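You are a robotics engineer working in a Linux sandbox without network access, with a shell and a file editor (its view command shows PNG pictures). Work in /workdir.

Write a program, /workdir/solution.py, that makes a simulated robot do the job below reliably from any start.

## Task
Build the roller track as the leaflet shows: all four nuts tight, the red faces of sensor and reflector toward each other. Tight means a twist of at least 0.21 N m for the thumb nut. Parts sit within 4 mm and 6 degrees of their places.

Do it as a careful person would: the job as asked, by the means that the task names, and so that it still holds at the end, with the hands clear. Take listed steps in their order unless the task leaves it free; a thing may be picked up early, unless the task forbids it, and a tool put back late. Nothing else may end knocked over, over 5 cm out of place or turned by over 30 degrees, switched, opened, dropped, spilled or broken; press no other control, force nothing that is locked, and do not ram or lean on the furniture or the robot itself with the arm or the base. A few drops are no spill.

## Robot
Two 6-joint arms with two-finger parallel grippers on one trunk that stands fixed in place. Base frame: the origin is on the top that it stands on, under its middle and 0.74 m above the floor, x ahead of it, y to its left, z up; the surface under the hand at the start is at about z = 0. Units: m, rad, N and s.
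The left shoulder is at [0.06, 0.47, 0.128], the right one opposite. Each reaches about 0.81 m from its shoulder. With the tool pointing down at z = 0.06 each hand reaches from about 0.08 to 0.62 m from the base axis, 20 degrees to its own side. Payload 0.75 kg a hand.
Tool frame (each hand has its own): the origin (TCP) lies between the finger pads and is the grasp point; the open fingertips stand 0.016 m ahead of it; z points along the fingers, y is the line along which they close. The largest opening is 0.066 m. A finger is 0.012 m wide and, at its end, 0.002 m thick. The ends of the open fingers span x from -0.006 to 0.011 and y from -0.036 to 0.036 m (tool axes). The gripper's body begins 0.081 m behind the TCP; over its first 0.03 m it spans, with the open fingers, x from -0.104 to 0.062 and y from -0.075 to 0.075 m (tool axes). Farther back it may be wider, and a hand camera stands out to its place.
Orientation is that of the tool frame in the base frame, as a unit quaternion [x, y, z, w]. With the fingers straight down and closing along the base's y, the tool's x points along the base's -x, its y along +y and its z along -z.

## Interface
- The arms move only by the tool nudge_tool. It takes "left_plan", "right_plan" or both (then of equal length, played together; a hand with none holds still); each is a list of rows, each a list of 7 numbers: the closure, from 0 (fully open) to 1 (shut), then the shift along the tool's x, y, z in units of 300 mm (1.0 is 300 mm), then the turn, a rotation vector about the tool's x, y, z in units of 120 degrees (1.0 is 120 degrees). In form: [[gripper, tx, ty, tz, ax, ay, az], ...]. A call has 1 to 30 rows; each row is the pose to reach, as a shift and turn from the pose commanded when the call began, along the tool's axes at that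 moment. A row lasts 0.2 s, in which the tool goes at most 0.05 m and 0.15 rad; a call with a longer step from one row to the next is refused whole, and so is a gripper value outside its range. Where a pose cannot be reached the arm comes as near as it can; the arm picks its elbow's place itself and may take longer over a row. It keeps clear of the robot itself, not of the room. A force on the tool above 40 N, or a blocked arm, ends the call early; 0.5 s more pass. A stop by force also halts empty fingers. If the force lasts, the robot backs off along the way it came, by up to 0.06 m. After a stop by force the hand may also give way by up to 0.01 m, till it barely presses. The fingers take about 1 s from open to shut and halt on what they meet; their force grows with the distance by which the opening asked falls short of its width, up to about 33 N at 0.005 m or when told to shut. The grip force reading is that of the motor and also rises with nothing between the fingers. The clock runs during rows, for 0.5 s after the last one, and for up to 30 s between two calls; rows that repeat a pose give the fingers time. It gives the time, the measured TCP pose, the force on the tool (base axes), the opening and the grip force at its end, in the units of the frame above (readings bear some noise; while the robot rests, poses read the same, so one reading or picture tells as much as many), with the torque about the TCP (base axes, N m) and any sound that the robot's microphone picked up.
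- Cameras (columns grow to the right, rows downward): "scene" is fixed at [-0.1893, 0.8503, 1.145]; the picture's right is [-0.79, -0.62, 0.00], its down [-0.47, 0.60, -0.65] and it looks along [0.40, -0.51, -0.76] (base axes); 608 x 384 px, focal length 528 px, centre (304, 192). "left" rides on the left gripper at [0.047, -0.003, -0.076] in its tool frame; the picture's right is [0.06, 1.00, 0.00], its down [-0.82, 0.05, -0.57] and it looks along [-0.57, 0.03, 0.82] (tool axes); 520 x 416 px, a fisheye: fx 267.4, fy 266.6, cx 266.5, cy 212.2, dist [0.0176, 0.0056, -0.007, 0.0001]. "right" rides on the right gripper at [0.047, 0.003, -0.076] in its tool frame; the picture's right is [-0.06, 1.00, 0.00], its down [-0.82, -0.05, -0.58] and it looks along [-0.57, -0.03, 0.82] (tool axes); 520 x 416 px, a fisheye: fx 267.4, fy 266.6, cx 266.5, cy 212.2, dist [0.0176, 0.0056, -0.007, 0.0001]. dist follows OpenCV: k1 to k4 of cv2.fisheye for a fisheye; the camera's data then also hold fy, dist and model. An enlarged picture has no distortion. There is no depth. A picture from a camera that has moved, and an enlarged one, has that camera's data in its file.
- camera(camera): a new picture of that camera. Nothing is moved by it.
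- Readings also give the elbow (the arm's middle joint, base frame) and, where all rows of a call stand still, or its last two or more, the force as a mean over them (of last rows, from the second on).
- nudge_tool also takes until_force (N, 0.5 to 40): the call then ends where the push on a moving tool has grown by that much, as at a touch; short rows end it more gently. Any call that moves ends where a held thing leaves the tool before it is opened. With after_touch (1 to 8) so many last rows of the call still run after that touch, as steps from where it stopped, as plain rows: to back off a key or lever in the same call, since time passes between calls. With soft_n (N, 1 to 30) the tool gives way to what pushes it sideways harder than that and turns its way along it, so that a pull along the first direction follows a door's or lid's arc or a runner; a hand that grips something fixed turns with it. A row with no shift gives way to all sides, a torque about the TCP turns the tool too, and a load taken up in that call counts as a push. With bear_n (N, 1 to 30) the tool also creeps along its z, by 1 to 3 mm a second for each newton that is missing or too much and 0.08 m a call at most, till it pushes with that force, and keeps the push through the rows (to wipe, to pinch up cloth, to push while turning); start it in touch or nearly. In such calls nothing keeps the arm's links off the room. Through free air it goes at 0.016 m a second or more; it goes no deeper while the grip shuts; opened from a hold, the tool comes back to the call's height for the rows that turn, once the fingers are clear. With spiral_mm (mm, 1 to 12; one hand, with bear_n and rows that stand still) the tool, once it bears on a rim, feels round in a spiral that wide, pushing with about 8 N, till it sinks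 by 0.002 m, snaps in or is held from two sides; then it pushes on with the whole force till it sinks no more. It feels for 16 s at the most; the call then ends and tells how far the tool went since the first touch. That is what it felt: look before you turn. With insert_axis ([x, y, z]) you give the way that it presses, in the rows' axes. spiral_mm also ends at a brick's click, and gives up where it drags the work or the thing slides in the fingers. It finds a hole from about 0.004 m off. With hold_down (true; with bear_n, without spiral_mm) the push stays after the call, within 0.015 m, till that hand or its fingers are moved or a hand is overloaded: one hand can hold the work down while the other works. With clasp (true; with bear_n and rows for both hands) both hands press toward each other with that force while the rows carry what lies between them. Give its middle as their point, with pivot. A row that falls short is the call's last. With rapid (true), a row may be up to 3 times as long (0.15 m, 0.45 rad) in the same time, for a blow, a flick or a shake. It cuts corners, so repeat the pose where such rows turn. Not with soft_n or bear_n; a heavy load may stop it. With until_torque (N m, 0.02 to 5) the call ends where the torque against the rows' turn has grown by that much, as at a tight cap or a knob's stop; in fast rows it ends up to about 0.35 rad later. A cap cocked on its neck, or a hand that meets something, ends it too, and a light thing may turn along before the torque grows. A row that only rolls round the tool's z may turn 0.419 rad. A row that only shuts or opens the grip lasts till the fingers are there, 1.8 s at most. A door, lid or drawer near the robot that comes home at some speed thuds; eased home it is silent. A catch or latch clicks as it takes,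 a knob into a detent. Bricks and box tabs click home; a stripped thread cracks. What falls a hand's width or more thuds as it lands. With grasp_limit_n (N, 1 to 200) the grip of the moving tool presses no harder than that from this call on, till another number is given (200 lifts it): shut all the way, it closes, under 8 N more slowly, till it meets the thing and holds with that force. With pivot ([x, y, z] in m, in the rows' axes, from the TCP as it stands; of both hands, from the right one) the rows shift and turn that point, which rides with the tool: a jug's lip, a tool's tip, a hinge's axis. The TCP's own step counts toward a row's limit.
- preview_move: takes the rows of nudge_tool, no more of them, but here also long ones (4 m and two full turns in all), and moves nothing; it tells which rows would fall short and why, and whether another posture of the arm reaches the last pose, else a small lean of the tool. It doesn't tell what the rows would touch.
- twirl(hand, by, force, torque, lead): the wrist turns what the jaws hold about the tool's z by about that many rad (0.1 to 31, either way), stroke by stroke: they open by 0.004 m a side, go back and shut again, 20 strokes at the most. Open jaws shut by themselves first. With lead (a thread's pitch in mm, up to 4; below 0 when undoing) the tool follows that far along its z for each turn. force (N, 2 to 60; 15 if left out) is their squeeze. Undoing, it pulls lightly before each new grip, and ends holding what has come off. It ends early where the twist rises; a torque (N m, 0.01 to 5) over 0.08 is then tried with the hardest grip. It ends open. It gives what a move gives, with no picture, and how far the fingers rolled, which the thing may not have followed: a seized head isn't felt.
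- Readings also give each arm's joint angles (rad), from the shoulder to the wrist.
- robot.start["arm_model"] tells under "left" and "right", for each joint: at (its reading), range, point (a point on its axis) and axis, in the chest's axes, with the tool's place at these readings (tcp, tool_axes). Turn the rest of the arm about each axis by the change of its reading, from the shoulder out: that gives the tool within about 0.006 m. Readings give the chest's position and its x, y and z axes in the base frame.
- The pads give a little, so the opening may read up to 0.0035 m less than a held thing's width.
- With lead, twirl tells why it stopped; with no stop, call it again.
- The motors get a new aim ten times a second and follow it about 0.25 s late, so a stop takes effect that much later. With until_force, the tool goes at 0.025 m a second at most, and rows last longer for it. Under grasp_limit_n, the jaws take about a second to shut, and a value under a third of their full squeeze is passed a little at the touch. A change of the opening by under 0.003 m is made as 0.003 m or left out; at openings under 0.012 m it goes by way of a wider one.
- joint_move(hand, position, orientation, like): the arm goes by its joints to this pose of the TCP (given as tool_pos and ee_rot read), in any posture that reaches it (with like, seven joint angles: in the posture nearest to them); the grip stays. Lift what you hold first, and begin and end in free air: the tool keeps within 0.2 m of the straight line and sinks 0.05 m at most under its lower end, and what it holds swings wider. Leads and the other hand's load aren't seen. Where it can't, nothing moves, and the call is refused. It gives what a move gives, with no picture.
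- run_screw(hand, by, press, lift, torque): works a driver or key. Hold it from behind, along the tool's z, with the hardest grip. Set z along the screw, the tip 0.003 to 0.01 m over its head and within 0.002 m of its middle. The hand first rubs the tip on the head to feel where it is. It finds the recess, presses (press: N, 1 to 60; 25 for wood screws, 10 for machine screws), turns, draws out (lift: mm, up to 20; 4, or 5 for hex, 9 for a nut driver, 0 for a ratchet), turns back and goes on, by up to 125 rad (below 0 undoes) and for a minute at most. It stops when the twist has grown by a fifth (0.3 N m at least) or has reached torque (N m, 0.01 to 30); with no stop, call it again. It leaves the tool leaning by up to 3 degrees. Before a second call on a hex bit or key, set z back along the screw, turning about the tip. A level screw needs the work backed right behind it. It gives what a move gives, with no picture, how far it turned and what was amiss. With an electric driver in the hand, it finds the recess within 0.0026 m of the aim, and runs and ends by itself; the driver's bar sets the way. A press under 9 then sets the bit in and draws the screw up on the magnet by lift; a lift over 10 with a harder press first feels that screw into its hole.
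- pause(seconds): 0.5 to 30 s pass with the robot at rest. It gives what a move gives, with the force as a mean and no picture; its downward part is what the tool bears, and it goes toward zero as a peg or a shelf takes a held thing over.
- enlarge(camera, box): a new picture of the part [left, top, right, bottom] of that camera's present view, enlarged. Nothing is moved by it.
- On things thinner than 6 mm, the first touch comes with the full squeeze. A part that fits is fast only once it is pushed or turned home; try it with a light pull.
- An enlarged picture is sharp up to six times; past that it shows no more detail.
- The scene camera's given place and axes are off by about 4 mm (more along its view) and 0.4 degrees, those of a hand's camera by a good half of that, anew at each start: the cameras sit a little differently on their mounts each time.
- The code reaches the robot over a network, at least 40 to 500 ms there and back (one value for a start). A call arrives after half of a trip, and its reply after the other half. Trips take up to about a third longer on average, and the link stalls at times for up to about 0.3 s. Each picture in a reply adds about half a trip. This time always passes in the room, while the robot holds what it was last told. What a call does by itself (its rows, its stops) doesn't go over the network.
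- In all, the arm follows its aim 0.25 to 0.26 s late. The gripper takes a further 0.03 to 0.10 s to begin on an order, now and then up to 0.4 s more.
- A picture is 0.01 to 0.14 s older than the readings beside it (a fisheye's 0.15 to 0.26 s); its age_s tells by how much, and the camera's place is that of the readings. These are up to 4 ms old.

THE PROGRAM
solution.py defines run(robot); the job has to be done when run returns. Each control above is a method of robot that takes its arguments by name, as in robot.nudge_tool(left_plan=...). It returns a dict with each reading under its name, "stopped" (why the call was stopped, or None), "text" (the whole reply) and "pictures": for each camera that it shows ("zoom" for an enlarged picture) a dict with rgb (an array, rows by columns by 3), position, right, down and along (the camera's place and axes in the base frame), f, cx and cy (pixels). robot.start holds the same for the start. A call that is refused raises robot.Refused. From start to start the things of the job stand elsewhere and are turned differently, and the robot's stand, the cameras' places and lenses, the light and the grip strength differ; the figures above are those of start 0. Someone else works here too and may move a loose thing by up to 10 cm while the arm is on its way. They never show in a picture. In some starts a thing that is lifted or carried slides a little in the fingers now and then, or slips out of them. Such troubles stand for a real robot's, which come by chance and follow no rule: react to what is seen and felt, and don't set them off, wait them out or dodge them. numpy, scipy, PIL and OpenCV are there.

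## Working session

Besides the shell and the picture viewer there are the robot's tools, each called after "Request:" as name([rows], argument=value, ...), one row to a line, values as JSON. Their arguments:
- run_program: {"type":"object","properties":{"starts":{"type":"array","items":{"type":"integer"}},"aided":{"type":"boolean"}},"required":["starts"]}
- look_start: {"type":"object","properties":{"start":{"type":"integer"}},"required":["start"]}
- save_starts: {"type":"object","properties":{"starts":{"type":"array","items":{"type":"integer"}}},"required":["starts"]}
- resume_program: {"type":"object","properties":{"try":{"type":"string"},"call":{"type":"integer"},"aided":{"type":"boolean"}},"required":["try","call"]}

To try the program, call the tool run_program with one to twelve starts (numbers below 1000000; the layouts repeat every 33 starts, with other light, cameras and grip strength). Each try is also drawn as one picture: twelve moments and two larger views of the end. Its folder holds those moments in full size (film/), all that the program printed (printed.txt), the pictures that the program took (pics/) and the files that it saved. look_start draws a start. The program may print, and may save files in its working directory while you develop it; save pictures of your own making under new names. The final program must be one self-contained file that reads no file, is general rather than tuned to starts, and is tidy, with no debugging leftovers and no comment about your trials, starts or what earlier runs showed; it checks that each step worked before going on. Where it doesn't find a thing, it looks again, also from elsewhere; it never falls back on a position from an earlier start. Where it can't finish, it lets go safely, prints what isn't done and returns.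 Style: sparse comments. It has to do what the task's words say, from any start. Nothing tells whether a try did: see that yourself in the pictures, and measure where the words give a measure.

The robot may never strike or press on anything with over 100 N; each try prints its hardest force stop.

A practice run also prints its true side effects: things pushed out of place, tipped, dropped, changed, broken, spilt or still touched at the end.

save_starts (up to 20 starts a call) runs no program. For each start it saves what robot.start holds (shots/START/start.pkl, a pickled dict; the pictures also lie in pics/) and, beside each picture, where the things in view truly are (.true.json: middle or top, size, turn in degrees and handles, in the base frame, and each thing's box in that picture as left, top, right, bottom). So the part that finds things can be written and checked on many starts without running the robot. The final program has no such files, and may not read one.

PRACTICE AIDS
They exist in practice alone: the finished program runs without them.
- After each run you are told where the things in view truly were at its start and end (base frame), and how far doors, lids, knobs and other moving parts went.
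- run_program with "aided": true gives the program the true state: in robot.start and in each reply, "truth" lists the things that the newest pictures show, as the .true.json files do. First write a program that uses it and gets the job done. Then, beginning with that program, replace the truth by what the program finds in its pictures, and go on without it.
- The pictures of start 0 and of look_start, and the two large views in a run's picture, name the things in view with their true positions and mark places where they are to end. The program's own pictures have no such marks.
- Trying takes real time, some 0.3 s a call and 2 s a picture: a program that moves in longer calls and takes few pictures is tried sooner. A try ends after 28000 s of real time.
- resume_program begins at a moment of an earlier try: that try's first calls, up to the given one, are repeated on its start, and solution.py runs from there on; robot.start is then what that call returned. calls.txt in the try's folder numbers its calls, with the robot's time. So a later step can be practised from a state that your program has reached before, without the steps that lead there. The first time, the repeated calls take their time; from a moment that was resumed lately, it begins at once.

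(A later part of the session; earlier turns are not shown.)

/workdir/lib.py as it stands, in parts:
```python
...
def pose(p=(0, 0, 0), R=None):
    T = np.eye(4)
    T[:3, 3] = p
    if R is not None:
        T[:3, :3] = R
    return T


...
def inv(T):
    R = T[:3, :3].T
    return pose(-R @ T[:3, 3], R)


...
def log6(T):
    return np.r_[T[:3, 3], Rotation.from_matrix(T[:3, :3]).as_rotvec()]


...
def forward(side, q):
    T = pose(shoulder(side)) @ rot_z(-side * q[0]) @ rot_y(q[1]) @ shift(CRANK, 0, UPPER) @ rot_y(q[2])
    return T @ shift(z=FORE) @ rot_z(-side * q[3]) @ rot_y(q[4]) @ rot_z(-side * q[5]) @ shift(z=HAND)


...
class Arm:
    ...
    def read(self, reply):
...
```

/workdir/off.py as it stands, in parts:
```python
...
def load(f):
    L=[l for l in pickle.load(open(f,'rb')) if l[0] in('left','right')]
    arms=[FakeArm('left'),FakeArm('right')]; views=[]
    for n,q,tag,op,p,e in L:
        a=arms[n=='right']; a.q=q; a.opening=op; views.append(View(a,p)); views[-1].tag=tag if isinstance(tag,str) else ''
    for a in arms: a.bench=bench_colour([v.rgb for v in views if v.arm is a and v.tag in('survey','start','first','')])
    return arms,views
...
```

```bash
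cd /workdir; cat src/d_parts.py; cat src/e_find.py
```

```text
# ---------------------------------------------------------------- the parts
# A part's frame lies in the middle of its underside, x along its length; a red face looks along +y.

SIZES = {"rail": (0.28, 0.018, 0.04), "strip": (0.28, 0.018, 0.016), "roller": (0.188, 0.028, 0.028),
         "brake roller": (0.188, 0.028, 0.028), "nut": (0.032, 0.032, 0.018), "end stop": (0.1, 0.02, 0.062),
         "sensor": (0.034, 0.022, 0.075), "reflector": (0.034, 0.022, 0.075)}
SLOTS = np.arange(-2, 3) * 0.048
ROLLER_RADIUS, ROLLER_BODY, ROLLER_CAP = 0.014, 0.0765, 0.003
TIP = np.array([0.004, 0.0, 0.016])


class Part:
    def __init__(self, kind, T):
        self.kind, self.T = kind, T
        self.size = np.array(SIZES[kind])
        self.low, self.high = self.size * [-0.5, -0.5, 0], self.size * [0.5, 0.5, 1]
        self.round = "roller" in kind
        self.fitted = self.faced = False
        self.belief = 1.0
        self.points = np.concatenate([lattice(low, high, 0.014) for _, low, high in self.boxes()])

    @property
    def middle(self):
        return apply(self.T, self.size * [0, 0, 0.5])

    def boxes(self, T=None):
        T = self.T if T is None else T
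        if self.round:
            return [(T, np.array([-ROLLER_BODY, -0.014, 0]), np.array([ROLLER_BODY, 0.014, 0.024])),
                    (T, np.array([-0.094, -0.004, 0.01]), np.array([0.094, 0.004, 0.018]))]
        return [(T, self.low, self.high)]

    def overlaps(self, other):
        return distances(apply(self.T, self.points), other.boxes()).min() < -0.004 or norm(self.middle - other.middle) < 0.015

    def edges(self, eye):
        edges = Edges()
        if self.round:
            roller_edges(edges, eye, "orange" if self.kind == "brake roller" else "dark")
        elif self.kind == "nut":
            nut_edges(edges, eye)
        elif self.kind == "rail":
            rail_edges(edges, eye)
        elif self.kind == "strip":
            edges.box(eye, self.low, self.high, "yellow")
            for x in (-0.125, 0.125):
                edges.hole(np.array([x, 0, self.size[2]]), 0.005)
        else:
            paint = {"end stop": "red", "sensor": "blue", "reflector": "any"}[self.kind]
            edges.box(eye, self.low + [0.0003, 0.0003, 0], self.high - 0.0003, paint, step=0.003, rounding=0.0018)
            corners = np.array([(-1, -1, 1), (1, -1, 1), (1, 1, 1), (-1, 1, 1)]) * (self.high - 0.0008)
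            for a, b in zip(corners, np.roll(corners, -1, 0)):
                outward = np.cross(unit(b - a), UP)
                if unit(eye - a) @ outward > 0.1:
                    edges.line(a, b, outward - UP, "light", step=0.004)
        return edges


def roller_edges(edges, eye, paint):
    centre, x = np.array([0, 0, ROLLER_RADIUS]), np.array([1.0, 0, 0])
    body = ROLLER_BODY - ROLLER_CAP
    edges.rod(eye, centre - body * x, centre + body * x, ROLLER_RADIUS, "any" if paint == "dark" and norm(eye) < 0.2 else paint,
              step=0.012 if paint == "dark" and norm(eye) > 0.2 else 0.005)
    facing = np.arctan2(eye[2] - centre[2], eye[1]) + np.linspace(-0.6, 0.6, 9)
    outward = np.c_[0 * facing, np.cos(facing), np.sin(facing)]
    for s in (1, -1):
        edges.add(centre + ROLLER_RADIUS * outward + s * body * x, np.cross(x, outward), s * x, "light" if paint == "dark" else paint)
        hidden_length = max(0.0, 0.011 * (ROLLER_BODY - s * eye[0]) / norm(eye[1:] - centre[1:]))
        if hidden_length < 0.011:
            shine = centre + 0.003 * outward[4]
            edges.rod(eye, shine + s * (ROLLER_BODY + hidden_length + 0.002) * x, shine + s * 0.0925 * x, 0.0016, "light", step=0.0025)
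            edges.add(centre + s * 0.0937 * x + 0.0034 * outward[3:6], np.cross(x, outward[3:6]), s * x, "light")


def nut_edges(edges, eye):
    a = np.arange(48) * PI / 24
    outline = (0.0146 + 0.0014 * np.cos(6 * a))[:, None] * np.c_[np.cos(a), np.sin(a), 0 * a]
    along = unit(np.roll(outline, -1, 0) - np.roll(outline, 1, 0))
    outward = np.cross(along, UP)
    sight = unit(eye - outline)
    near, radial = (sight * outward).sum(1) > 0, (sight * unit(outline)).sum(1) > 0
    outline[:, 2] = np.where(near, 0.0005, 0.0168)
    clear = near == radial
    edges.add(outline[clear], along[clear], outward[clear], "dark")
    edges.hole(np.array([0, 0, 0.018]), 0.004, 12)


def rail_edges(edges, eye):
    cuts = np.r_[-0.1398, np.add.outer(SLOTS, [-0.0067, 0.0067]).ravel(), 0.1398].reshape(-1, 2)
    for a, b in cuts:
        step = 0.002 if norm(eye - [(a + b) / 2, 0, 0.04]) < 0.09 else 0.004
        edges.polygon([(a, -0.0088), (b, -0.0088), (b, 0.0088), (a, 0.0088)], 0.04, "any", step=step)
    for x in SLOTS[norm(np.c_[SLOTS, 0 * SLOTS, 0 * SLOTS + 0.04] - eye) < 0.16]:
        slope = (eye[0] - x) / (eye[2] - 0.04)
        for s in (1, -1):
            if s * slope < 0.5:
                edges.line((x + 0.0045 * s, -0.008, 0.038), (x + 0.0045 * s, 0.008, 0.038), (s, 0, 0), "any", step=0.003)
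            if abs(slope) < 0.45 and abs(eye[1]) < 0.03:
                ends = np.clip(np.array([-0.004, 0.004]) - 0.012 * slope, -0.004, 0.004) + x
                edges.line((ends[0], 0.0088 * s, 0.026), (ends[1], 0.0088 * s, 0.026), (0, s, 0), "any", step=0.0012)
    if abs(eye[1]) > 0.015:
        s = np.sign(eye[1])
        edges.line((-0.14, 0.009 * s, 0), (0.14, 0.009 * s, 0), (0, s, -1), "any", step=0.008)
    for x in (-0.125, 0.125):
        edges.hole(np.array([x, 0, 0.04]), 0.005)


# ------------------------------------------------------------ finding parts

# The patches by which a part is spotted from above: colour class, level, half length and half width.
LOOKS = {"strip": [("yellow", 0.016, 0.14, 0.009)], "rail": [("white", 0.04, 0.14, 0.009)],
         "brake roller": [("orange", 0.02, 0.073, 0.014)], "end stop": [("red", 0.062, 0.05, 0.01)],
         "sensor": [("blue", 0.075, 0.017, 0.011)], "reflector": [("white", 0.075, 0.017, 0.011), ("grey", 0.035, 0.017, 0.011)],
         "nut": [("black", 0.014, 0.013, 0.013)],
         "roller": [("steel", 0.037, 0.073, 0.007), ("steel", 0.027, 0.073, 0.007), ("grey", 0.02, 0.075, 0.012)]}
COUNTS = {"strip": 2, "rail": 2, "brake roller": 1, "end stop": 1, "sensor": 1, "reflector": 1, "nut": 4, "roller": 4}


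def patch(length, width, gap=0.003, rim=0.006):
    a, b = length + gap, width + gap
    return [(-length, length, -0.8 * width, 0.8 * width, 1.0), (-length, length, b, b + rim, -0.3), (-length, length, -b - rim, -b, -0.3),
            (a, a + rim, -width, width, -0.25), (-a - rim, -a, -width, width, -0.25)]


def best_views(views, part, count):
    """The views that show a part best: near, whole and from above."""
    points = apply(part.T, part.points)

    def merit(view):
        ray = view.T[:3, 3] - part.middle
        return view.sees(view.project(points)).mean() ** 2 * ramp(ray[2] / norm(ray), 0.2, 0.8) / (norm(ray) + 0.1)
    merits = [merit(view) for view in views]
    return [views[i] for i in np.argsort(merits)[::-1][:count] if merits[i] > 0.25 * max(merits) > 0]


def resting(part, distance, angle):
    """The covariance of a part that lies on something, its place known to about distance and angle."""
    if part.round:
        return spread(distance, distance, 0.0015, 1e-4, 0.02, angle)
    return spread(distance, distance, 0.0005, 0.002, 0.002, angle)


def face_red(part, views):
    """Turns the frame of a sensor or reflector so that its red face looks along +y. False if the views don't tell."""
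    x, z = np.meshgrid(np.linspace(-0.01, 0.01, 4), np.linspace(0.02, 0.068, 9))
    evidence = 0.0
    for s in (1, -1):
        face = apply(part.T, np.c_[x.ravel(), np.full(x.size, 0.011 * s), z.ravel()])
        for view in views:
            uv = view.project(face)
            facing = unit(view.T[:3, 3] - part.middle) @ part.T[:3, 1] * s
            weight = ramp(facing, 0.15, 0.5) * view.sees(uv).mean() ** 2 * ramp(norm(view.T[:3, 3] - part.middle), 0.7, 0.3)
            evidence += s * weight * (ramp(colour("red", view.colours(uv)).mean(), 0.0, 0.12) - 0.25)
    if evidence < 0:
        part.T = part.T @ rot_z(PI)
    return abs(evidence) > 0.15


def distinct(found, others, belief):
    """Those of the parts found that are believed in and overlap no better one, best first."""
    chosen = []
    for part in sorted(found, key=lambda p: -p.belief):
        if part.belief > belief and not any(part.overlaps(other) for other in chosen + others):
            chosen.append(part)
    return chosen


# ----------------------------------------------------------------- the cell

LEAFLET_WIDTH, LEAFLET_DEPTH, LEAFLET_LEAN = 0.42, 0.2, np.radians(20)
CRADLE, NOTCH = np.array([0.115, 0.095]), 0.0205


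def distances(points, boxes):
    """The signed distance of each point from each box (pose, low corner, high corner)."""
    T, low, high = (np.array([box[i] for box in boxes]) for i in range(3))
    local = (points[None] - T[:, None, :3, 3]) @ T[:, :3, :3]
    d = np.maximum(low[:, None] - local, local - high[:, None])
    return norm(np.maximum(d, 0)) + np.minimum(d.max(-1), 0)


def post(T, x, y, radius, top):
    return T @ shift(x, y), np.array([-radius, -radius, 0]), np.array([radius, radius, top])


class Cell:
    """What stands on and around the bench."""

    def __init__(self, plate):
        self.plate = plate
        self.grid = Grid((0.0, plate[1, 3] - 0.8), (0.85, plate[1, 3] + 0.8), 0.003)
        self.floor = np.zeros(self.grid.xy.shape[:2], np.float32)
        self.parts = []
        self.leaflet = self.cradle = None
        self.room = np.ones(self.floor.shape, np.float32)
        self.side, self.wall = plate[1, 3] - 0.62, plate[0, 3] + 0.35

    def find_furniture(self, views):
        grid, (x, y) = self.grid, self.grid.xy.transpose(2, 0, 1)
        self.floor = ramp(grid.share(views, 0.0, "bench")[0], 0.08, 0.35).astype(np.float32)
        flat = np.maximum(self.floor, self.footprint(self.furniture(), 0.004))
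        half = LEAFLET_WIDTH / 2
        foot = [(0.003, 0.03, -half, half, -1.0), (0.03, 0.1, -half, half, -0.5), (-0.015, -0.003, -half, half, 0.6),
                (0.0, 0.06, half + 0.003, half + 0.03, 0.2), (0.0, 0.06, -half - 0.03, -half - 0.003, 0.2)]
        yaws = np.radians(np.arange(-12, 12.1, 1.5))
        behind = (np.abs(x - self.plate[0, 3] - 0.2) < 0.1) & (np.abs(y - self.plate[1, 3]) < 0.35)
        for _, *place in grid.peaks([grid.match(flat, foot, a) * behind for a in yaws], yaws, 1, 0.4, (1, 1)):
            self.leaflet = planar(place[0], place[1], 0, place[2])
        a, b = CRADLE
        frame = [(-a, a, -b, b, -1.0), (-a, a, b, b + 0.015, 0.3), (-a, a, -b - 0.015, -b, 0.3), (a, a + 0.015, -b, b, 0.2), (-a - 0.015, -a, -b, b, 0.2)]
        black = grid.share(views, 0.006, "black")[0]
        yaws = -PI / 2 + np.radians(np.arange(-24, 24.1, 2))
        scores = [grid.match(self.floor, frame, t) * ramp(grid.match(black, frame[:1], t), -0.05, -0.25) for t in yaws]
        for _, *place in grid.peaks(scores, yaws, 1, 0.5, (1, 1)):
            self.cradle = planar(place[0], place[1], 0, place[2])
        self.side = y[0][(self.floor > 0.6).sum(0) > 25].min()
        self.wall = x[:, 0][(self.floor > 0.6).sum(1) > 25].max()

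    def footprint(self, boxes, margin):
        """The cells within margin of the boxes, seen from above."""
        mask = np.zeros(self.floor.shape, np.uint8)
        for T, low, high in boxes:
            corners = apply(T, list(itertools.product(*zip(low - margin, high + margin))))
            cv2.fillConvexPoly(mask, cv2.convexHull(np.round((corners[:, :2] - self.grid.low) / self.grid.cell).astype(np.int32)[:, ::-1].copy()), 1)
        return mask > 0

    def leaflet_boxes(self):
        if self.leaflet is None:
            return []
        half = LEAFLET_WIDTH / 2 + 0.005
        return [(self.leaflet @ rot_y(LEAFLET_LEAN), np.array([-0.003, -half, 0]), np.array([LEAFLET_DEPTH, half, 0.3])),
                (self.leaflet, np.array([-0.003, -half, 0]), np.array([LEAFLET_DEPTH, half, 0.004]))]

    def cradle_boxes(self, rib=0.027):
        if self.cradle is None:
            return []
        a, b = CRADLE
        ribs = [(self.cradle @ shift(y=s * (b - 0.006)), np.array([-a, -0.006, 0]), np.array([a, 0.006, rib])) for s in (1, -1)]
        return [(self.cradle, np.array([-a, -b, 0]), np.array([a, b, 0.006]))] + ribs

    def furniture(self):
        return [(self.plate, PLATE_LOW, PLATE_HIGH)] + self.leaflet_boxes() + self.cradle_boxes()

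    def find_clutter(self):
        """Large things that are no part of the job, such as bins, and all that lies off the bench."""
        known = self.footprint(self.furniture() + [box for part in self.parts for box in part.boxes()], 0.014)
        unknown = cv2.morphologyEx(np.uint8((self.floor < 0.5) & ~known), cv2.MORPH_CLOSE, np.ones((4, 4), np.uint8))
        clutter = cv2.morphologyEx(unknown, cv2.MORPH_OPEN, np.ones((21, 21), np.uint8))
        outside, inside = (cv2.distanceTransform(mask, cv2.DIST_L2, 5) for mask in (1 - clutter, clutter))
        self.room = (outside - inside) * self.grid.cell

    def lay(self, part, T):
        """The pose in which a part lies at the place and yaw of T; a roller may lie across an edge."""
        T = planar(T[0, 3], T[1, 3], 0, yaw_of(T))
        s = np.linspace(-0.093, 0.093, 32)
        points = apply(T, np.c_[s * part.round, 0 * s, 0 * s + 0.001])
        supports = [(self.plate, PLATE_LOW, PLATE_HIGH)] + self.cradle_boxes(NOTCH)
        ground = ((distances(points, supports) < 0) * np.array([[high[2]] for _, _, high in supports])).max(0)
        if not part.round:
            return T @ shift(z=ground[0])
        need = ground + np.where(np.abs(s) < ROLLER_BODY, ROLLER_RADIUS, 0.0035)
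        slopes = np.linspace(-0.25, 0.25, 101)
        heights = (need - np.outer(slopes, s)).max(1)
        best = np.argmin(heights + 1e-4 * np.abs(slopes))
        return T @ shift(z=heights[best]) @ rot_y(-np.arctan(slopes[best])) @ shift(z=-ROLLER_RADIUS)

    def detect(self, kind, views, count, mask, others):
        """Up to count parts of a kind within the mask: patches of the right colour whose edges fit the part's shape."""
        found, boxes = [], [box for part in others for box in part.boxes()]
        for paint, level, length, width in LOOKS[kind]:
            if len(distinct(found, others, 0.55)) >= count:
                break
            yaws = [0.0] if kind == "nut" else np.arange(0, PI, min(0.2, 0.007 / length))
            share = self.grid.share(views, level, paint)[0]
            scores = [self.grid.match(share, patch(length, width), yaw) * mask for yaw in yaws]
            for score, x, y, yaw in self.grid.peaks(scores, yaws, count + 7, 0.15, (1.2 * length, 0.018)):
                part = Part(kind, planar(x, y, 0, yaw))
                sure = distinct(found, others, 0.55)
                starts = [part.T]
                if part.round:
                    starts += [part.T @ shift(d) for d in (-0.014, -0.007, 0.007, 0.014)]
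                elif length < 0.02:
                    starts += [part.T @ rot_z(a) for a in (-0.35, 0.35)]
                starts = [self.lay(part, T) for T in starts]
                part.T = starts[0]
                near = best_views(views, part, 4)
                if near and len(sure) < count and not any(part.overlaps(other) for other in sure):
                    prior = resting(part, 0.004, min(0.2, 0.004 / length))
                    fit = max((Fit(near, part.edges, T, prior, (7, 4, 2.5), boxes) for T in starts), key=lambda f: f.score)
                    part.T, part.belief = fit.T, score ** 0.3 * fit.score ** 0.7
                    found.append(part)
        return distinct(found, others, 0.36)[:count]

    def open_ground(self, others):
        """Where a loose part may lie, from 0 to 1."""
        taken = self.footprint([box for part in others for box in part.boxes()], 0.003)
        flat = np.maximum(self.floor, self.footprint(self.furniture(), 0.0) | taken)
        return ~(taken | self.footprint(self.leaflet_boxes(), 0.0)) * ramp(cv2.blur(flat, (33, 33)), 0.1, 0.55)

    def find_parts(self, views):
        for kind, count in COUNTS.items():
            missing = count - sum(part.kind == kind for part in self.parts)
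            if missing:
                self.parts += self.detect(kind, views, missing, self.open_ground(self.parts), self.parts)


def in_fingers(part, held, view, last):
    """Fits a part that the tool took at the pose held. Gives the fit and whether the part has slid since."""
    tips = held @ shift(*TIP)
    A = np.zeros((6, 6))
    A[:3, :3] = A[3:, 3:] = tips[:3, :3]
    A[:3, 3:] = np.cross(np.eye(3), tips[:3, 3]) @ tips[:3, :3]
    A[3] *= not part.round
    guess = view.tool @ inv(held)
    firm, loose = (A @ spread(*s) @ A.T + spread(*[1e-5] * 6)
                   for s in ((0.0009, 0.0006, 0.0009, 0.012, 0.03, 0.012), (0.01, 0.0007, 0.015, 0.02, 0.2, 0.06)))
    rng = np.random.default_rng(0)

    def search(covariance, best, count, reaches):
        for _ in range(count):
            start = best.T @ exp6(rng.multivariate_normal(np.zeros(6), covariance[1]))
            best = max(best, Fit([view], part.edges, guess, covariance[0], reaches, start=start), key=lambda fit: fit.merit)
        return best
    steady = max((Fit([view], part.edges, guess, firm, reaches, start=T) for T in (guess, view.tool @ inv(last))
                  for reaches in ((10, 6, 4, 2.5), (4, 2.5))), key=lambda fit: fit.merit)
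    steady = search((firm, firm * 0.5), steady, 6, (4, 2.5))
    slid = Fit([view], part.edges, guess, loose, (14, 9, 6, 4, 2.5), start=view.tool @ inv(last))
    if max(steady.score, slid.score) < GOOD:
        slid = search((loose, loose * 0.5), slid, 40, (14, 9, 6, 4, 2.5))
    slid = search((loose, firm), slid, 6, (4, 2.5))
    return (slid, True) if slid.merit > steady.merit + 0.08 * steady.seen + 2 else (steady, False)


GOOD = 0.6
```

```bash
cd /workdir; cat src/f_plan.py; cat spy.py devmain.py mk.sh build.sh cfg.py
```

```text
# ----------------------------------------------------------------- planning

CRUISE, MAX_OPENING = 0.11, 0.066
CAMERA, SIGHT = np.array([0.047, 0, -0.076]), np.array([-0.57, 0, 0.82])
PIN_TOP = 0.026
PINS = [(x, y) for x in (0.168, 0.188) for y in (0.088, -0.088)] + [(0.207, 0.035), (0.207, -0.035)]
# Heights of the fingertips over a part's underside, the best first, and places along the part.
HOLDS = {"rail": ((0.012, 0.021, 0.03), (0, 0.024, 0.048)), "strip": ((0.005,), (0, 0.024, 0.048)),
         "roller": ((0.006,), (0, 0.03, 0.045)), "brake roller": ((0.006,), (0, 0.03, 0.045)), "nut": ((0.005,), (0,)),
         "end stop": ((0.03, 0.042, 0.052), (0, 0.02)), "sensor": ((0.04, 0.052, 0.062), (0,)), "reflector": ((0.04, 0.052, 0.062), (0,))}


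def hover(x, y, z, yaw=0.0, tilt=0.0):
    return planar(x, y, z, yaw) @ rot_y(PI - tilt)


def hand_shape():
    """Points on one finger of the shut hand, and points on the hand's body, in the tool frame."""
    finger = []
    for h in (0, 0.006, 0.012, 0.02, 0.028, 0.037, 0.047, 0.058, 0.072):
        x0, x1 = (np.interp(h, (0, 0.02, 0.04, 0.06), x) for x in ((-0.001, -0.011, -0.022, -0.03), (0.009, 0.0125, 0.017, 0.028)))
        for y in (0.082 * h, min(0.0012 + 0.45 * h, 0.027)):
            finger += [(x, y, TIP[2] - h) for x in np.linspace(x0, x1, int((x1 - x0) / (0.006 + 0.1 * h)) + 2)]
    body = [lattice(*box, 0.026) for box in (((-0.036, -0.076, -0.105), (0.03, 0.076, -0.077)), ((0.04, -0.011, -0.105), (0.063, 0.011, -0.072)),
                                             ((-0.104, -0.03, -0.145), (-0.04, 0.03, -0.095)))]
    return np.array(finger), np.concatenate(body)


FINGER, BODY = hand_shape()


def joints(arm, q):
    """Where shoulder, elbow and wrist are, and the tool's pose."""
    q = q + arm.offsets
    T = forward(arm.side, q)
    elbow = apply(pose(shoulder(arm.side)) @ rot_z(-arm.side * q[0]) @ rot_y(q[1]), [CRANK, 0, UPPER])
    return shoulder(arm.side), elbow, apply(T, [0, 0, -HAND]), T


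def beam(a, b, radius):
    x = unit(b - a)
    y = unit(np.cross(x, [0.01, 0.02, 1]))
    return pose(a, np.c_[x, y, np.cross(x, y)]), -np.full(3, radius), np.array([norm(b - a) + radius, radius, radius])


def arm_boxes(arm):
    root, elbow, wrist, T = joints(arm, arm.q)
    hand = T, np.array([-0.104, -0.076, -0.2]), np.array([0.063, 0.076, 0.016])
    return [beam(root, elbow, 0.05), beam(elbow, wrist, 0.045), hand]


class Space:
    """The room that one arm has among the things of the cell."""

    def __init__(self, cell, arm, other=None, without=None):
        self.cell, self.arm = cell, arm
        big = np.full(3, 2.0)
        self.boxes = cell.furniture() + [(shift(z=-2), -big, big), (shift(y=cell.side - 2.03), -big, big), (shift(cell.wall + 2), -big, big)]
        self.boxes += [post(cell.plate, x, y, 0.004, STUD_TOP) for x, y in STUDS] + [post(cell.plate, x, y, 0.003, PIN_TOP) for x, y in PINS]
        self.boxes += [post(np.eye(4), 0, 0, 0.025, 1.5), post(np.eye(4), 0, 0, 0.05, 0.04)]
        self.boxes += [box for part in cell.parts if part is not without for box in part.boxes()]
        self.boxes += arm_boxes(other) if other else []
        self.bases = [post(np.eye(4), *shoulder(side)[:2], 0.06, 0.18) for side in (1, -1)]

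    def gap(self, points, radii, boxes):
        """The least distance of balls from the boxes and from the clutter."""
        middle = points.mean(0)
        near = distances(middle[None], boxes)[:, 0] < norm(points - middle).max() + 0.08
        gaps = distances(points, [box for box, keep in zip(boxes, near) if keep] or boxes[:1]).min(0)
        cells = np.clip(np.round((points[:, :2] - self.cell.grid.low) / self.cell.grid.cell).astype(int), 0, np.array(self.cell.room.shape) - 1)
        room = self.cell.room[cells[:, 0], cells[:, 1]]
        return (np.minimum(gaps, np.maximum(room, points[:, 2] - np.interp(room, (-0.025, -0.012), (0.095, 0.062)))) - radii).min()

    def clearance(self, q, opening, load=None):
        """How far the arm, with the points of its load, keeps from everything."""
        root, elbow, wrist, T = joints(self.arm, q)
        finger = FINGER + [0, opening / 2, 0]
        groups = [(finger, 0.0), (finger * [1, -1, 1], 0.0), (BODY, 0.004)] + ([] if load is None else [(load, 0.0)])
        points = apply(T, np.concatenate([group for group, _ in groups]))
        radii = np.concatenate([np.full(len(group), radius) for group, radius in groups])
        links = np.r_[np.linspace(root, elbow, 7)[3:], np.linspace(elbow, wrist, 9)[1:], np.linspace(wrist, apply(T, [0, 0, -0.13]), 3)[1:]]
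        return min(self.gap(points, radii, self.boxes + self.bases), self.gap(links, 0.05, self.boxes))

    def free(self, q0, q1, opening, load, margin):
        a, b = forward(self.arm.side, q0), forward(self.arm.side, q1)
        n = int(max(norm(a[:3, 3] - b[:3, 3]) / 0.025, np.abs(q1 - q0).max() / 0.1)) + 2
        return all(self.clearance(q0 + (q1 - q0) * t, opening, load) > margin for t in sorted(np.arange(1, n) / n, key=lambda t: abs(t - 0.5)))

    def route(self, q0, q1, opening, load=None):
        """Joint targets that lead from q0 to q1 through free air, or None."""
        margin = min(0.012, self.clearance(q0, opening, load) - 0.002, self.clearance(q1, opening, load) - 0.002)
        if self.free(q0, q1, opening, load, margin):
            return [q1]
        rng = np.random.default_rng(0)
        vias = []
        for i in range(240):
            t, width = rng.uniform(0.15, 0.85), 0.1 + i / 240
            q = q0 + (q1 - q0) * t + rng.normal(size=6) * width * [0.4, 0.4, 0.4, 0.2, 0.4, 1.5] + np.array([0, -0.3, 0, 0, 0, 0]) * width
            if np.all(q > Q_LOW + 0.05) and np.all(q < Q_HIGH - 0.05) and self.clearance(q, opening, load) > 0.02:
                vias.append(q)
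        first, second = [], []
        for q in sorted(vias, key=lambda q: norm(q - q0) + norm(q - q1))[:80]:
            legs = self.free(q0, q, opening, load, margin), self.free(q, q1, opening, load, margin)
            if all(legs):
                return [q, q1]
            first, second = first + [q] * legs[0], second + [q] * legs[1]
        for a, b in itertools.product(first[:8], second[:8]):
            if self.free(a, b, opening, load, margin):
                return [a, b, q1]
        return None

    def access(self, T, rise, lift, opening, load=None):
        """The way from T straight up by rise and on up by lift in all: its top pose and its cost, or None."""
        arm = self.arm
        ends = [arm.solve(shift(z=z) @ T, 0.04) for z in (0, rise)]
        if any(q is None for q in ends):
            return None
        least = 1.0
        for z in np.linspace(0, rise, int(rise / 0.02) + 2):
            q = arm.solve(shift(z=z) @ T)
            least = min(least, -1 if q is None else self.clearance(q, opening))
            if least < 0.0015:
                return None
        inward = unit((shoulder(arm.side) - T[:3, 3]) * [1, 1, 0])
        for pull in (0, 0.015, 0.03, 0.06, -0.03):
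            top = pose(inward * pull + UP * max(lift, rise)) @ T
            way = [arm.solve(blend(shift(z=rise) @ T, top, t), 0.03) for t in (1, 0.66, 0.33)]
            if all(q is not None and self.clearance(q, opening, load if pull else None) > 0.002 for q in way):
                if self.clearance(way[0], MAX_OPENING, load) > 0.004:
                    stretch = ramp(min(q[2] for q in ends), 1.3, 0.8)
                    limit = ramp(min(np.minimum(q - Q_LOW, Q_HIGH - q)[3:].min() for q in ends), 0.3, 0.0)
                    return top, 1.5 * stretch ** 2 + limit + 2 * ramp(least, 0.004, 0.0015) + 10 * abs(pull)
        return None


class Grip:
    """A way to hold a part: the tool's pose in the part's frame. It may tilt along the pads and lean a little across them."""

    def __init__(self, part, height, along, turn, tilt, lean):
        across = part.kind != "nut" and abs(np.sin(turn)) > 0.5
        self.width = 0.029 if part.kind == "nut" else part.size[0 if across else 1]
        self.height = height
        self.T = planar(along, 0, height, turn) @ rot_x(lean) @ rot_y(PI - tilt) @ shift(*-TIP)
        self.load = apply(inv(self.T), part.points)
        self.cost = (tilt / 0.45) ** 2 + 0.7 * HOLDS[part.kind][0].index(height) + across + 25 * abs(lean)
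        if part.round:
            caps = unit(apply(inv(self.T), [(-ROLLER_BODY, 0, 0.028), (ROLLER_BODY, 0, 0.028)]) - CAMERA)
            self.cost += (along / 0.05) ** 2 + 1.5 * ((caps @ SIGHT)[caps[:, 0].argmax()] < np.cos(0.72))
        else:
            self.cost += (along / 0.024) ** 2


@functools.cache
def grips(kind):
    heights, places = HOLDS[kind]
    count = {"nut": 6, "sensor": 4, "reflector": 4}.get(kind, 2)
    choices = (heights, sorted({*places, *np.negative(places)}), np.arange(count) * 2 * PI / count,
               np.radians([0, 8, -8, 16, -16, 25, -25, 35, -35, 45, 54, 62]), (0.0,) if "roller" in kind else (0.0, 0.07, -0.07))
    part = Part(kind, np.eye(4))
    found = [Grip(part, *choice) for choice in itertools.product(*choices)]
    return sorted((grip for grip in found if grip.cost < 8.5), key=lambda grip: grip.cost)


class Reach:
    """How an arm gets at a part in a given pose: tool pose, straight rise, pose to travel from, finger opening, cost."""

    def __init__(self, T, rise, top, opening, cost):
        self.T, self.rise, self.top, self.opening, self.cost = T, rise, top, opening, cost


def reach(space, part, T, grip, rise=None, leans=(0.0,)):
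    """The best way to come at the part lying at T with that grip. The hand may lean aside by one of the leans."""
    rise = part.size[2] - grip.height + 0.012 if rise is None else rise
    pivot = ROLLER_RADIUS if part.round else grip.height
    best = None
    for lean in leans:
        axis = grip.T[:3, 1]
        tool = T @ shift(z=pivot) @ exp6(np.r_[0, 0, 0, lean * np.cross(axis, UP)]) @ shift(z=-pivot) @ grip.T
        for margin in (0.006, 0.004):
            extra = (lean / 0.12) ** 2 * (0.3 if part.round else 1) + 300 * (0.006 - margin)
            if best is None or extra < best.cost:
                opening = grip.width + 2 * margin + 2 * max(0, abs(lean) - 0.08) * (part.size[2] - grip.height) * (not part.round)
                way = space.access(tool, rise, CRUISE - apply(T, part.points)[:, 2].min(), opening, grip.load)
                if way and (best is None or way[1] + extra < best.cost):
                    best = Reach(tool, rise, way[0], opening, way[1] + extra)
    return best


class Seat:
    """The place of a part on the plate. Below the level mouth it is caught by studs, pins or slots."""

    def __init__(self, kind, T, mouth, name):
        self.kind, self.T, self.mouth, self.name = kind, T, mouth, name
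        self.part = None

    def poses(self):
        """The poses of the part that fill the seat equally well."""
        count = {"sensor": 1, "reflector": 1, "nut": 12}.get(self.kind, 2)
        return [self.T @ rot_z(2 * PI * i / count) for i in range(count)]


RAIL_TOP = PLATE_TOP + SIZES["rail"][2]
STRIP_TOP = RAIL_TOP + SIZES["strip"][2]
AXLE = 0.042


def seats():
    """The leaflet's steps in their order, in the plate's frame."""
    sides = (("far", 0.088), ("near", -0.088))
    found = [Seat("rail", shift(0, y, PLATE_TOP), STUD_TOP, name + " rail") for name, y in sides]
    found += [Seat("brake roller" if i == 3 else "roller", planar(x, 0, AXLE - ROLLER_RADIUS, PI / 2), RAIL_TOP, "roller %d" % (i + 1))
              for i, x in enumerate(SLOTS)]
    found += [Seat("strip", shift(0, y, RAIL_TOP), STUD_TOP, name + " strip") for name, y in sides]
    found += [Seat("nut", shift(x, y, STRIP_TOP), STUD_TOP, "nut %d" % (i + 1)) for i, (x, y) in enumerate(STUDS)]
    return found + [Seat("end stop", planar(0.207, 0, PLATE_TOP, PI / 2), PIN_TOP, "end stop"),
                    Seat("sensor", planar(0.178, 0.088, PLATE_TOP, PI), PIN_TOP, "sensor"),
                    Seat("reflector", shift(0.178, -0.088, PLATE_TOP), PIN_TOP, "reflector")]


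class Move:
    """One carry: the arm takes the part with the grip and sets it down at T, which is its seat or a spot on the bench."""

    def __init__(self, arm, part, grip, take, T, put, cost, seat=None):
        self.arm, self.part, self.grip, self.take, self.T, self.put, self.cost, self.seat = arm, part, grip, take, T, put, cost, seat


LEANS = (0.0, 0.1, -0.1, 0.2, -0.2)


class Planner:
    def __init__(self, cell, arms):
        self.cell, self.arms = cell, arms

    def takes(self, part, T, pairs):
        """Yields (arm, grip, reach) for those of the (arm, grip) pairs with which the part can be taken at T."""
        spaces = {arm: Space(self.cell, arm, without=part) for arm in self.arms}
        for arm, grip in pairs:
            way = reach(spaces[arm], part, T, grip, leans=LEANS + (0.35, -0.35) * part.round)
            if way:
                yield arm, grip, way

    def seating(self, arm, part, grip, seat):
        """The best pose in the seat for that grip, and the way to it."""
        space = Space(self.cell, arm, without=part)
        options = []
        for early in (0, 0.005, 0.012, 0.02, 0.03):
            for T in seat.poses() if not options and (early == 0 or early < 0.55 * (seat.mouth - seat.T[2, 3])) else []:
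                T = shift(z=early) @ self.cell.plate @ T
                way = reach(space, part, T, grip, seat.mouth + 0.007 - T[2, 3], LEANS if part.round else (0.0,))
                if way:
                    way.cost += (1 + 50 * early) * (early > 0)
                    options.append((T, way))
        return min(options, key=lambda option: option[1].cost, default=None)

    def pairs(self, part, T):
        return [(arm, grip) for grip in grips(part.kind) for arm in self.arms if norm(T[:3, 3] - shoulder(arm.side)) < 0.82]

    def direct(self, part, seat):
        best = None
        for arm, grip, take in self.takes(part, part.T, self.pairs(part, part.T)):
            if best and grip.cost > best.cost:
                break
            option = self.seating(arm, part, grip, seat)
            if option and (best is None or grip.cost + take.cost + option[1].cost < best.cost):
                best = Move(arm, part, grip, take, *option, grip.cost + take.cost + option[1].cost, seat)
        return best

    def spots(self, part, near):
        """Free places on the bench for a part, nearest to the point near first."""
        cell = self.cell
        boxes = Space(cell, self.arms[0], without=part).boxes
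        boxes = [box for box in boxes if apply(box[0], box[2])[2] > 0.001]
        taken = cell.footprint(boxes, 0.0) | (cell.room < 0)
        room = cv2.distanceTransform(np.uint8(~taken), cv2.DIST_L2, 5) * cell.grid.cell
        outline = lattice(part.low * [1, 1, 0], part.high * [1, 1, 0], 0.02)[:, :2]
        places = cell.grid.xy[3::7, 3::7].reshape(-1, 2)
        found = []
        for yaw in np.arange(0, PI if part.kind != "nut" else 0.1, PI / 6):
            cells = np.round((places[:, None] + outline @ rot_z(yaw)[:2, :2].T - cell.grid.low) / cell.grid.cell).astype(int)
            cells = np.clip(cells, 0, np.array(room.shape) - 1)
            gap = room[cells[..., 0], cells[..., 1]].min(1)
            cost = norm(places - near) * 10 + 2 * ramp(gap, 0.045, 0.015)
            found += [(c, planar(*p, 0, yaw)) for c, p in zip(cost[gap > 0.015], places[gap > 0.015])]
        return [T for _, T in sorted(found, key=lambda f: f[0])]

    def aside(self, part, seat):
        """A carry to a spot on the bench from which the part can be brought into its seat."""
        goal = self.cell.plate @ seat.T
        takes = {arm: list(itertools.islice(self.takes(part, part.T, [p for p in self.pairs(part, part.T) if p[0] is arm]), 8)) for arm in self.arms}
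        ends = {}
        for arm in self.arms:
            options = ((grip, self.seating(arm, part, grip, seat)) for a, grip in self.pairs(part, goal) if a is arm)
            ends[arm] = [(grip, option[1].cost) for grip, option in itertools.islice((o for o in options if o[1]), 12)]
        best = None
        for first, second in itertools.product(self.arms, repeat=2):
            if not takes[first] or not ends[second]:
                continue
            floor = min(grip.cost + way.cost for _, grip, way in takes[first]) + min(grip.cost + cost for grip, cost in ends[second])
            near = np.array([0.17, 0.0]) if first is not second else (shoulder(first.side)[:2] + part.T[:2, 3] + goal[:2, 3]) / 3
            spaces = [Space(self.cell, arm, without=part) for arm in (first, second)]
            for spot in self.spots(part, near)[:60]:
                if best and best.cost < floor + 0.6:
                    break
                for T in (spot, spot @ rot_z(PI)) if part.kind in ("sensor", "reflector") else (spot,):
                    onward = next((grip.cost + cost + way.cost for grip, cost in sorted(ends[second], key=lambda e: e[0].cost + e[1])[:6]
                                   for way in [reach(spaces[1], part, T, grip)] if way), None)
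                    for _, grip, take in takes[first] if onward is not None else []:
                        cost = grip.cost + take.cost + onward
                        put = reach(spaces[0], part, T, grip) if best is None or cost < best.cost else None
                        if put and (best is None or cost + put.cost < best.cost):
                            best = Move(first, part, grip, take, T, put, cost + put.cost)
        return best

    def next_move(self, parts, seat, detour=2.5):
        """The best carry that brings one of the parts into the seat or toward it."""
        moves = [move for part in parts for move in [self.direct(part, seat)] if move]
        if min((move.cost for move in moves), default=99) > detour:
            for part in parts:
                move = self.aside(part, seat)
                if move:
                    move.cost += detour
                    moves.append(move)
        return min(moves, key=lambda move: move.cost, default=None)


import pickle as _pickle, time as _time, os as _os, sys as _sys
np.set_printoptions(suppress=True,linewidth=200,precision=1)
class Spy:
    def __init__(s,robot,n=0):
        s.robot=robot; s.start=robot.start; s.Refused=robot.Refused; s.log=[]; s.n=n; s.pics=0; s.t=0
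    def __getattr__(s,name):
        if name.startswith('_'): raise AttributeError(name)
        f=getattr(s.robot,name)
        def call(**kw):
            s.n+=1
            r=f(**kw); s.t=r.get('time_s',s.t)
            s.log.append((s.n,name,kw,{k:v for k,v in r.items() if k!='pictures'}))
            if r.get('stopped'): note('!',name,str(r['stopped'])[:160])
            return r
        return call
SPY=None; LOG=[]; VIEWS=[]
def note(*w):
    LOG.append('%d %s'%(SPY.n if SPY else 0,' '.join(str(x) for x in w)))
_CL=('Job','Arm','Calibration','Cell','Part','Seat','Grid','Grip','Move','Reach')
def _flat(o,memo):
    if isinstance(o,Spy): return ('@robot',)
    n=type(o).__name__
    if n in _CL or n=='View':
        if id(o) in memo: return ('@ref',id(o))
        memo[id(o)]=1
        return ('@obj',id(o),n,{k:_flat(v,memo) for k,v in o.__dict__.items() if not(n=='View' and k in('rgb','image','free')) and not(n=='Grid' and k=='xy')})
    if isinstance(o,list): return ['@list']+[_flat(x,memo) for x in o]
    if isinstance(o,tuple): return ('@tuple',)+tuple(_flat(x,memo) for x in o)
    if isinstance(o,dict): return ('@dict',)+tuple((_flat(k,memo),_flat(v,memo)) for k,v in o.items())
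    return o
def _unflat(o,memo,robot):
    if isinstance(o,list): return [_unflat(x,memo,robot) for x in o[1:]]
    if isinstance(o,tuple):
        if o[0]=='@robot': return robot
        if o[0]=='@ref': return memo[o[1]]
        if o[0]=='@tuple': return tuple(_unflat(x,memo,robot) for x in o[1:])
        if o[0]=='@dict': return {_unflat(k,memo,robot):_unflat(v,memo,robot) for k,v in o[1:]}
        x=object.__new__(globals()[o[2]]); memo[o[1]]=x
        for k,v in o[3].items(): setattr(x,k,_unflat(v,memo,robot))
        if o[2]=='Cell': x.grid=Cell(x.plate0 if hasattr(x,'plate0') else shift(0,x.grid.low[1]+.8)).grid; x.grid.xy=x.grid.xy[:x.floor.shape[0],:x.floor.shape[1]]
        return x
    return o
def checkpoint(job):
    import gzip
    with gzip.open('cp_%d.pkl'%SPY.n,'wb',1) as f: _pickle.dump(_flat(job,{}),f)
def restore(f,robot):
    import gzip
    return _unflat(_pickle.load(gzip.open(f,'rb')),{},robot)
def start_job(robot,resume=None):
    global SPY
    SPY=Spy(robot,int(resume.split('_')[-1][:-4]) if resume else 0)
    if resume:
        job=restore(resume,SPY)
        if 'left_tool_pos' in robot.start:
            for a in job.arms: a.read(robot.start)
    else: job=Job(SPY)
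    look=Job.look
    def logged(self,arm):
        v=look(self,arm); SPY.pics+=1
        VIEWS.append(dict(n=SPY.n,arm=arm.name,q=v.q,opening=v.opening,rgb=v.rgb,focal=v.focal,centre=v.centre,dist=v.dist,on_tool=v.on_tool,offsets=arm.offsets,mount=arm.mount,bench=arm.bench,
            held=arm.held and (arm.held[0].kind,arm.held[1]),parts=self.cell and [(p.kind,p.T,p.fitted) for p in self.cell.parts],plate=self.calibration.plate,truth=SPY.log[-1][3].get('truth')))
        return v
    Job.look=logged
    return job
def finish():
    open('log.txt','w').write('\n'.join(LOG)+'\n'); _pickle.dump(SPY.log,open('calls.pkl','wb')); _pickle.dump(VIEWS,open('views.pkl','wb'))
    print('calls',SPY.n,'pics',SPY.pics,'t',SPY.t)
def run(robot):
    import traceback
    job=start_job(robot,RESUME)
    try:
        if not RESUME:
            job.survey(); note('parts',len(job.cell.parts))
        for k in range(STEPS):
            checkpoint(job)
            if not job.step(): break
        checkpoint(job)
    except Exception as e:
        note(traceback.format_exc()[-700:]); print('EXC',repr(e))
    finish()
#!/bin/bash
# mk.sh STEPS [checkpoint]
cd /workdir; if [ -n "$2" ]; then R="'/workdir/runs/$2'"; else R=None; fi
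echo "STEPS=$1; RESUME=$R" > cfg.py; ./build.sh "spy.py ${MAIN:-devmain.py} cfg.py"; python -c "import solution"
#!/bin/bash
cd /workdir; cat src/*.py > lib.py; cat src/*.py $1 > solution.py
STEPS=1; RESUME='/workdir/runs/016_start6/cp_55.pkl'
```

```bash
cd /workdir; cat exp6.py; cat exp7.py | head -60; ls runs | tail -12; python - <<'E'
import pickle,numpy as np
L=pickle.load(open('runs/023_start6/calls.pkl','rb'))
print(len(L))
n,name,kw,r=L[10]
print(n,name,kw)
for k,v in r.items(): print(k, repr(v)[:1500])
E
```

```text
def run(robot):
    job=start_job(robot,RESUME); arm=job.arms[1]; R=job.robot; rng=np.random.default_rng(1); out={}
    def series(tag,step,n,rows=1,rest=0,closure=0.,noise=0,**kw):
        job.travel(arm,hover(.31,-.04,.19,0))
        arm.send([arm.command]*2,[closure]*2)
        C=forward(-1,arm.q); D=[]
        for k in range(n):
            qc=inverse(-1,C)
            if step is None: d=log6(inv(C)@forward(-1,qc+np.array([1,1,1,1,-1,1])*rng.uniform(0,1,6)*[.005,.01,.02,.005,.025,.005]))
            else: d=np.array(step)*1e-3
            plan=[[closure]+(d*min(1,(i+1)/rows)/([.3]*3+[2*PI/3]*3)).tolist() for i in range(rows+rest)]
            r=R.nudge_tool(right_plan=plan,**kw); arm.read(r); C=C@exp6(d)
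            D.append(np.r_[log6(inv(C)@forward(-1,arm.q)),arm.q-inverse(-1,C)]*1e3)
        arm.relax(); D=np.array(D)[4:]; out[tag]=D; t=np.arange(len(D)); D=D-np.outer(t,np.polyfit(t,D,1)[0])
        note(tag,'sd',D.std(0))
    series('plain',[0,0,4,0,0,0],20)
    series('rows3+1',[0,0,4,0,0,0],20,3,1)
    series('rest5',[0,0,4,0,0,0],20,1,5)
    series('closed',[0,0,4,0,0,0],20,closure=.9)
    series('until',[0,0,4,0,0,0],20,until_force=35)
    series('torque',[0,0,4,0,0,0],20,until_torque=4)
    series('rapid',[0,0,4,0,0,0],20,rapid=True)
    series('joints',None,20)
    series('joints3+1',None,20,3,1)
    series('joints until',None,20,3,1,until_force=35)
    _pickle.dump(out,open('out.pkl','wb'))
    finish()
def run(robot):
    job=start_job(robot,RESUME); arm=job.arms[0]; R=job.robot
    rail=min((p for p in job.cell.parts if p.kind=='rail'),key=lambda p:p.T[1,3]); out=[]
    for d,z,tilt in ((.1,.1,20),(.04,.11,0),(-.03,.11,0)):
        c=rail.middle
        job.travel(arm,hover(c[0]-.024,c[1]-d,z,PI/2,np.radians(tilt)),MAX_OPENING)
        v=job.look(arm); job.refine(rail,v,.002)
        for P in ([0,0,.033],):
            u=v.project(apply(rail.T,np.array([P])))[0]
            p=R.enlarge(camera='left',box=[int(u[0]-60),int(u[1]-40),int(u[0]+60),int(u[1]+40)])['pictures']['zoom']
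            axes=np.array([p[k] for k in ('right','down','along')]).T
            out.append((p,inv(rail.T)@v.tool@inv(forward(1,arm.q))@pose(p['position'],axes)))
    _pickle.dump(out,open('zoom.pkl','wb'))
    finish()
013_start8
013_start9
014_start6
015_start6
016_start6
017_start6
018_start6
019_start6
020_start6
021_start6
022_start6
023_start6
220
66 nudge_tool {'right_plan': [[0.0, 0.0, 0.0, 0.013333333333333334, 0.0, 0.0, 0.0]]}
stopped None
text "time_s: 94.4\nleft_tool_pos: [0.3061, 0.4539, 0.2572]\nleft_ee_rot: [-0.012, 1.0, 0.021, 0.01]\nleft_contact_force: [-1.7, -0.2, 0.0]\nleft_moment: [0.05, -0.01, 0.04]\nleft_opening: 0.066\nleft_gripper_force: 0.2\nleft_joint angles: [0.101, -0.379, 0.0, 1.855, -0.044, 1.648, 0.12]\nleft_elbow: [0.0049, 0.4762, 0.4289]\nright_tool_pos: [0.3113, -0.0366, 0.1563]\nright_ee_rot: [0.005, 1.0, 0.013, -0.01]\nright_contact_force: [1.1, 1.4, 4.3]\nright_moment: [-0.25, 0.19, 0.0]\nright_opening: 0.066\nright_gripper_force: 0.2\nright_joint angles: [1.033, 0.511, 0.0, 1.075, 0.031, 1.543, 1.042]\nright_elbow: [0.1621, -0.2989, 0.361]\nright joints allow a turn about the tool's z of: [1.92, -4.014]\nchest position: [0.0, -0.0, 0.128]\nchest axes: [[1.0, 0.0, 0.0], [0.0, 1.0, 0.0], [0.0, 0.0, 1.0]]"
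time_s 94.4
left_tool_pos [0.3061, 0.4539, 0.2572]
left_ee_rot [-0.012, 1.0, 0.021, 0.01]
left_contact_force [-1.7, -0.2, 0.0]
left_moment [0.05, -0.01, 0.04]
left_opening 0.066
left_gripper_force 0.2
left_joint angles [0.101, -0.379, 0.0, 1.855, -0.044, 1.648, 0.12]
left_elbow [0.0049, 0.4762, 0.4289]
right_tool_pos [0.3113, -0.0366, 0.1563]
right_ee_rot [0.005, 1.0, 0.013, -0.01]
right_contact_force [1.1, 1.4, 4.3]
right_moment [-0.25, 0.19, 0.0]
right_opening 0.066
right_gripper_force 0.2
right_joint angles [1.033, 0.511, 0.0, 1.075, 0.031, 1.543, 1.042]
right_elbow [0.1621, -0.2989, 0.361]
right joints allow a turn about the tool's z of [1.92, -4.014]
chest position [0.0, -0.0, 0.128]
chest axes [[1.0, 0.0, 0.0], [0.0, 1.0, 0.0], [0.0, 0.0, 1.0]]
```

```bash
cd /workdir; cat > t50.py <<'E'
from lib import *
import pickle
np.set_printoptions(suppress=True,linewidth=200,precision=2)
L=pickle.load(open('runs/021_start6/calls.pkl','rb'))
for side,nm in ((1,'left'),(-1,'right')):
    E=[]
    for n,name,kw,r in L:
        if nm+'_tool_pos' not in r or (nm+'_plan') not in kw: continue
        P=pose(r[nm+'_tool_pos'],Rotation.from_quat(r[nm+'_ee_rot']).as_matrix())
        q=np.delete(r[nm+'_joint angles'],2)
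        E.append(log6(inv(P)@forward(side,q))*1e3)
    E=np.array(E); print(nm,len(E),'mean',E.mean(0),'sd',E.std(0))
import json
print(open('start0/pics/000_left.json').read())
V=pickle.load(open('runs/021_start6/views.pkl','rb'))
for a in('left','right'):
    O=[v['on_tool'] for v in V if v['arm']==a]
    E=np.array([log6(inv(O[0])@o) for o in O])*1e3
    print(a,len(O),E.std(0))
E
python t50.py; python - <<'E'
import pickle,numpy as np
np.set_printoptions(suppress=True,linewidth=200,precision=1)
o=pickle.load(open('/workdir/runs/023_start6/out.pkl','rb'))
for k in ('plain','joints'):
    print(k); print(o[k])
E
```

```text
left 185 mean [ 0.03 -0.03  0.05  0.01  0.62  0.78] sd [0.28 0.34 0.34 1.13 1.21 1.15]
right 232 mean [ 0.07 -0.    0.09 -0.09  0.93 -0.74] sd [0.29 0.28 0.27 1.14 1.06 1.05]
{"position": [0.2506, 0.189, 0.3598], "right": [-0.0559, 0.9984, 0.0078], "down": [0.8223, 0.0416, 0.5676], "along": [0.5664, 0.0381, -0.8232], "f": 267.4, "cx": 266.5, "cy": 212.2, "fy": 266.6, "dist": [0.0176, 0.0056, -0.007, 0.0001], "model": "fisheye", "age_s": 0.173}
left 85 [0.16 0.28 0.24 0.89 1.02 0.88]
right 108 [0.28 0.22 0.23 0.87 0.75 0.91]
plain
[[ -2.    2.7  -3.3  -8.   -5.8   1.8  -0.6   6.4 -21.6  -1.    5.3   1.7]
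 [ -2.6   3.6  -4.   -8.3  -7.7   3.6  -0.2   9.6 -29.1  -2.5   8.5   4. ]
 [ -2.8   3.6  -4.2  -9.7  -7.5   1.8  -0.8   9.1 -29.   -1.6   7.8   1.6]
 [ -3.1   3.7  -4.   -8.4  -6.    1.9  -1.5  11.1 -31.7  -1.   10.3   1.1]
 [ -3.    3.5  -4.1  -8.2  -5.9   1.9  -1.5  10.2 -30.5  -1.   10.2   1.1]
 [ -2.1   2.8  -2.3  -4.1  -3.9   1.9  -0.3   9.5 -23.3  -1.3   8.4   2. ]
 [ -1.4   3.3  -3.1  -4.5  -3.9   1.9   1.    8.9 -25.4  -1.1  10.5   3.6]
 [ -2.    3.2  -3.6  -6.5  -4.    3.9  -0.4   8.1 -25.4  -0.2   9.6   4. ]
 [ -1.6   3.4  -3.5  -6.5  -4.1   2.    0.5   7.8 -24.8  -0.3   9.3   3.1]
 [ -1.2   3.9  -4.2  -8.1  -3.9   2.    1.3   7.1 -26.1   0.6  10.    3.8]
 [ -1.2   3.4  -4.3  -6.5  -4.    3.9   1.1   6.1 -24.7  -0.2  10.9   5.6]
 [ -1.3   3.   -5.   -6.3  -3.9   3.9   0.6   4.7 -24.8  -0.3  12.6   5.2]
 [ -1.6   3.6  -4.9  -8.3  -5.8   3.9   0.8   4.9 -24.8  -0.9   9.8   5.4]
 [ -1.2   2.9  -4.8  -6.5  -4.    3.9   0.6   3.4 -22.   -0.3  10.9   5.2]
 [ -1.9   3.9  -4.2  -6.4  -4.    4.    0.4   8.4 -28.4  -0.3  12.4   5.1]
 [ -1.8   3.1  -3.1  -6.4  -3.9   5.8  -0.1   5.9 -20.5  -0.2   7.1   6.2]]
joints
[[ -0.9  -1.2 -16.7 -30.8 -15.9  -2.6  -4.5 -28.   -9.    1.    2.5  -5.5]
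 [ -1.2  -2.  -13.9 -25.7 -16.3  -3.2  -4.5 -28.9   1.8  -1.9  -3.1  -6.5]
 [ -0.9  -1.4 -13.8 -21.9 -13.7  -7.7  -3.6 -23.8  -6.1  -1.5   4.3 -10. ]
 [ -0.5  -0.9 -12.8 -23.3 -15.    0.6  -2.  -25.1  -0.7  -2.3  -1.9  -0.3]
 [ -0.1  -1.8 -14.1 -30.1 -14.6  -1.7  -3.8 -34.    9.6   1.2  -8.9  -4.2]
 [ -0.8  -2.1 -15.6 -25.  -16.4  -4.2  -4.  -31.2   0.2  -2.9   1.5  -6.4]
 [ -0.9  -2.6 -11.8 -22.6 -13.7  -3.3  -4.7 -30.9  12.4  -1.8  -7.6  -6.9]
 [ -0.6  -2.6 -13.6 -24.1 -14.5  -5.8  -4.5 -32.8   9.4  -1.8  -4.4  -8.7]
 [ -1.3  -1.1 -16.3 -28.5 -14.4  -7.3  -5.5 -30.1  -3.8   0.1   2.3 -10.6]
 [ -0.9  -0.8 -15.5 -30.5 -16.5  -5.6  -3.9 -32.8   3.3  -0.9  -5.   -7.5]
 [ -0.4   0.  -14.8 -25.6 -16.6  -3.8  -1.3 -27.4  -3.6  -3.3   0.7  -2.8]
 [ -0.9  -0.1 -14.3 -28.4 -17.8  -3.1  -2.3 -29.5   1.3  -3.1  -5.1  -3.3]
 [ -1.6  -0.1 -14.2 -21.3 -17.8  -4.1  -2.4 -24.   -7.1  -6.6   4.1  -3.7]
 [ -1.3   0.2 -16.7 -28.  -13.   -2.7  -4.8 -27.6  -9.2   0.5   6.2  -4.8]
 [ -1.3   0.5 -15.  -29.5 -13.7  -2.   -4.3 -27.7  -3.4   0.5  -1.1  -4.1]
 [ -1.9  -0.  -14.1 -22.2 -11.9  -1.9  -4.9 -23.2  -7.9  -1.3   6.2  -4.3]]
```

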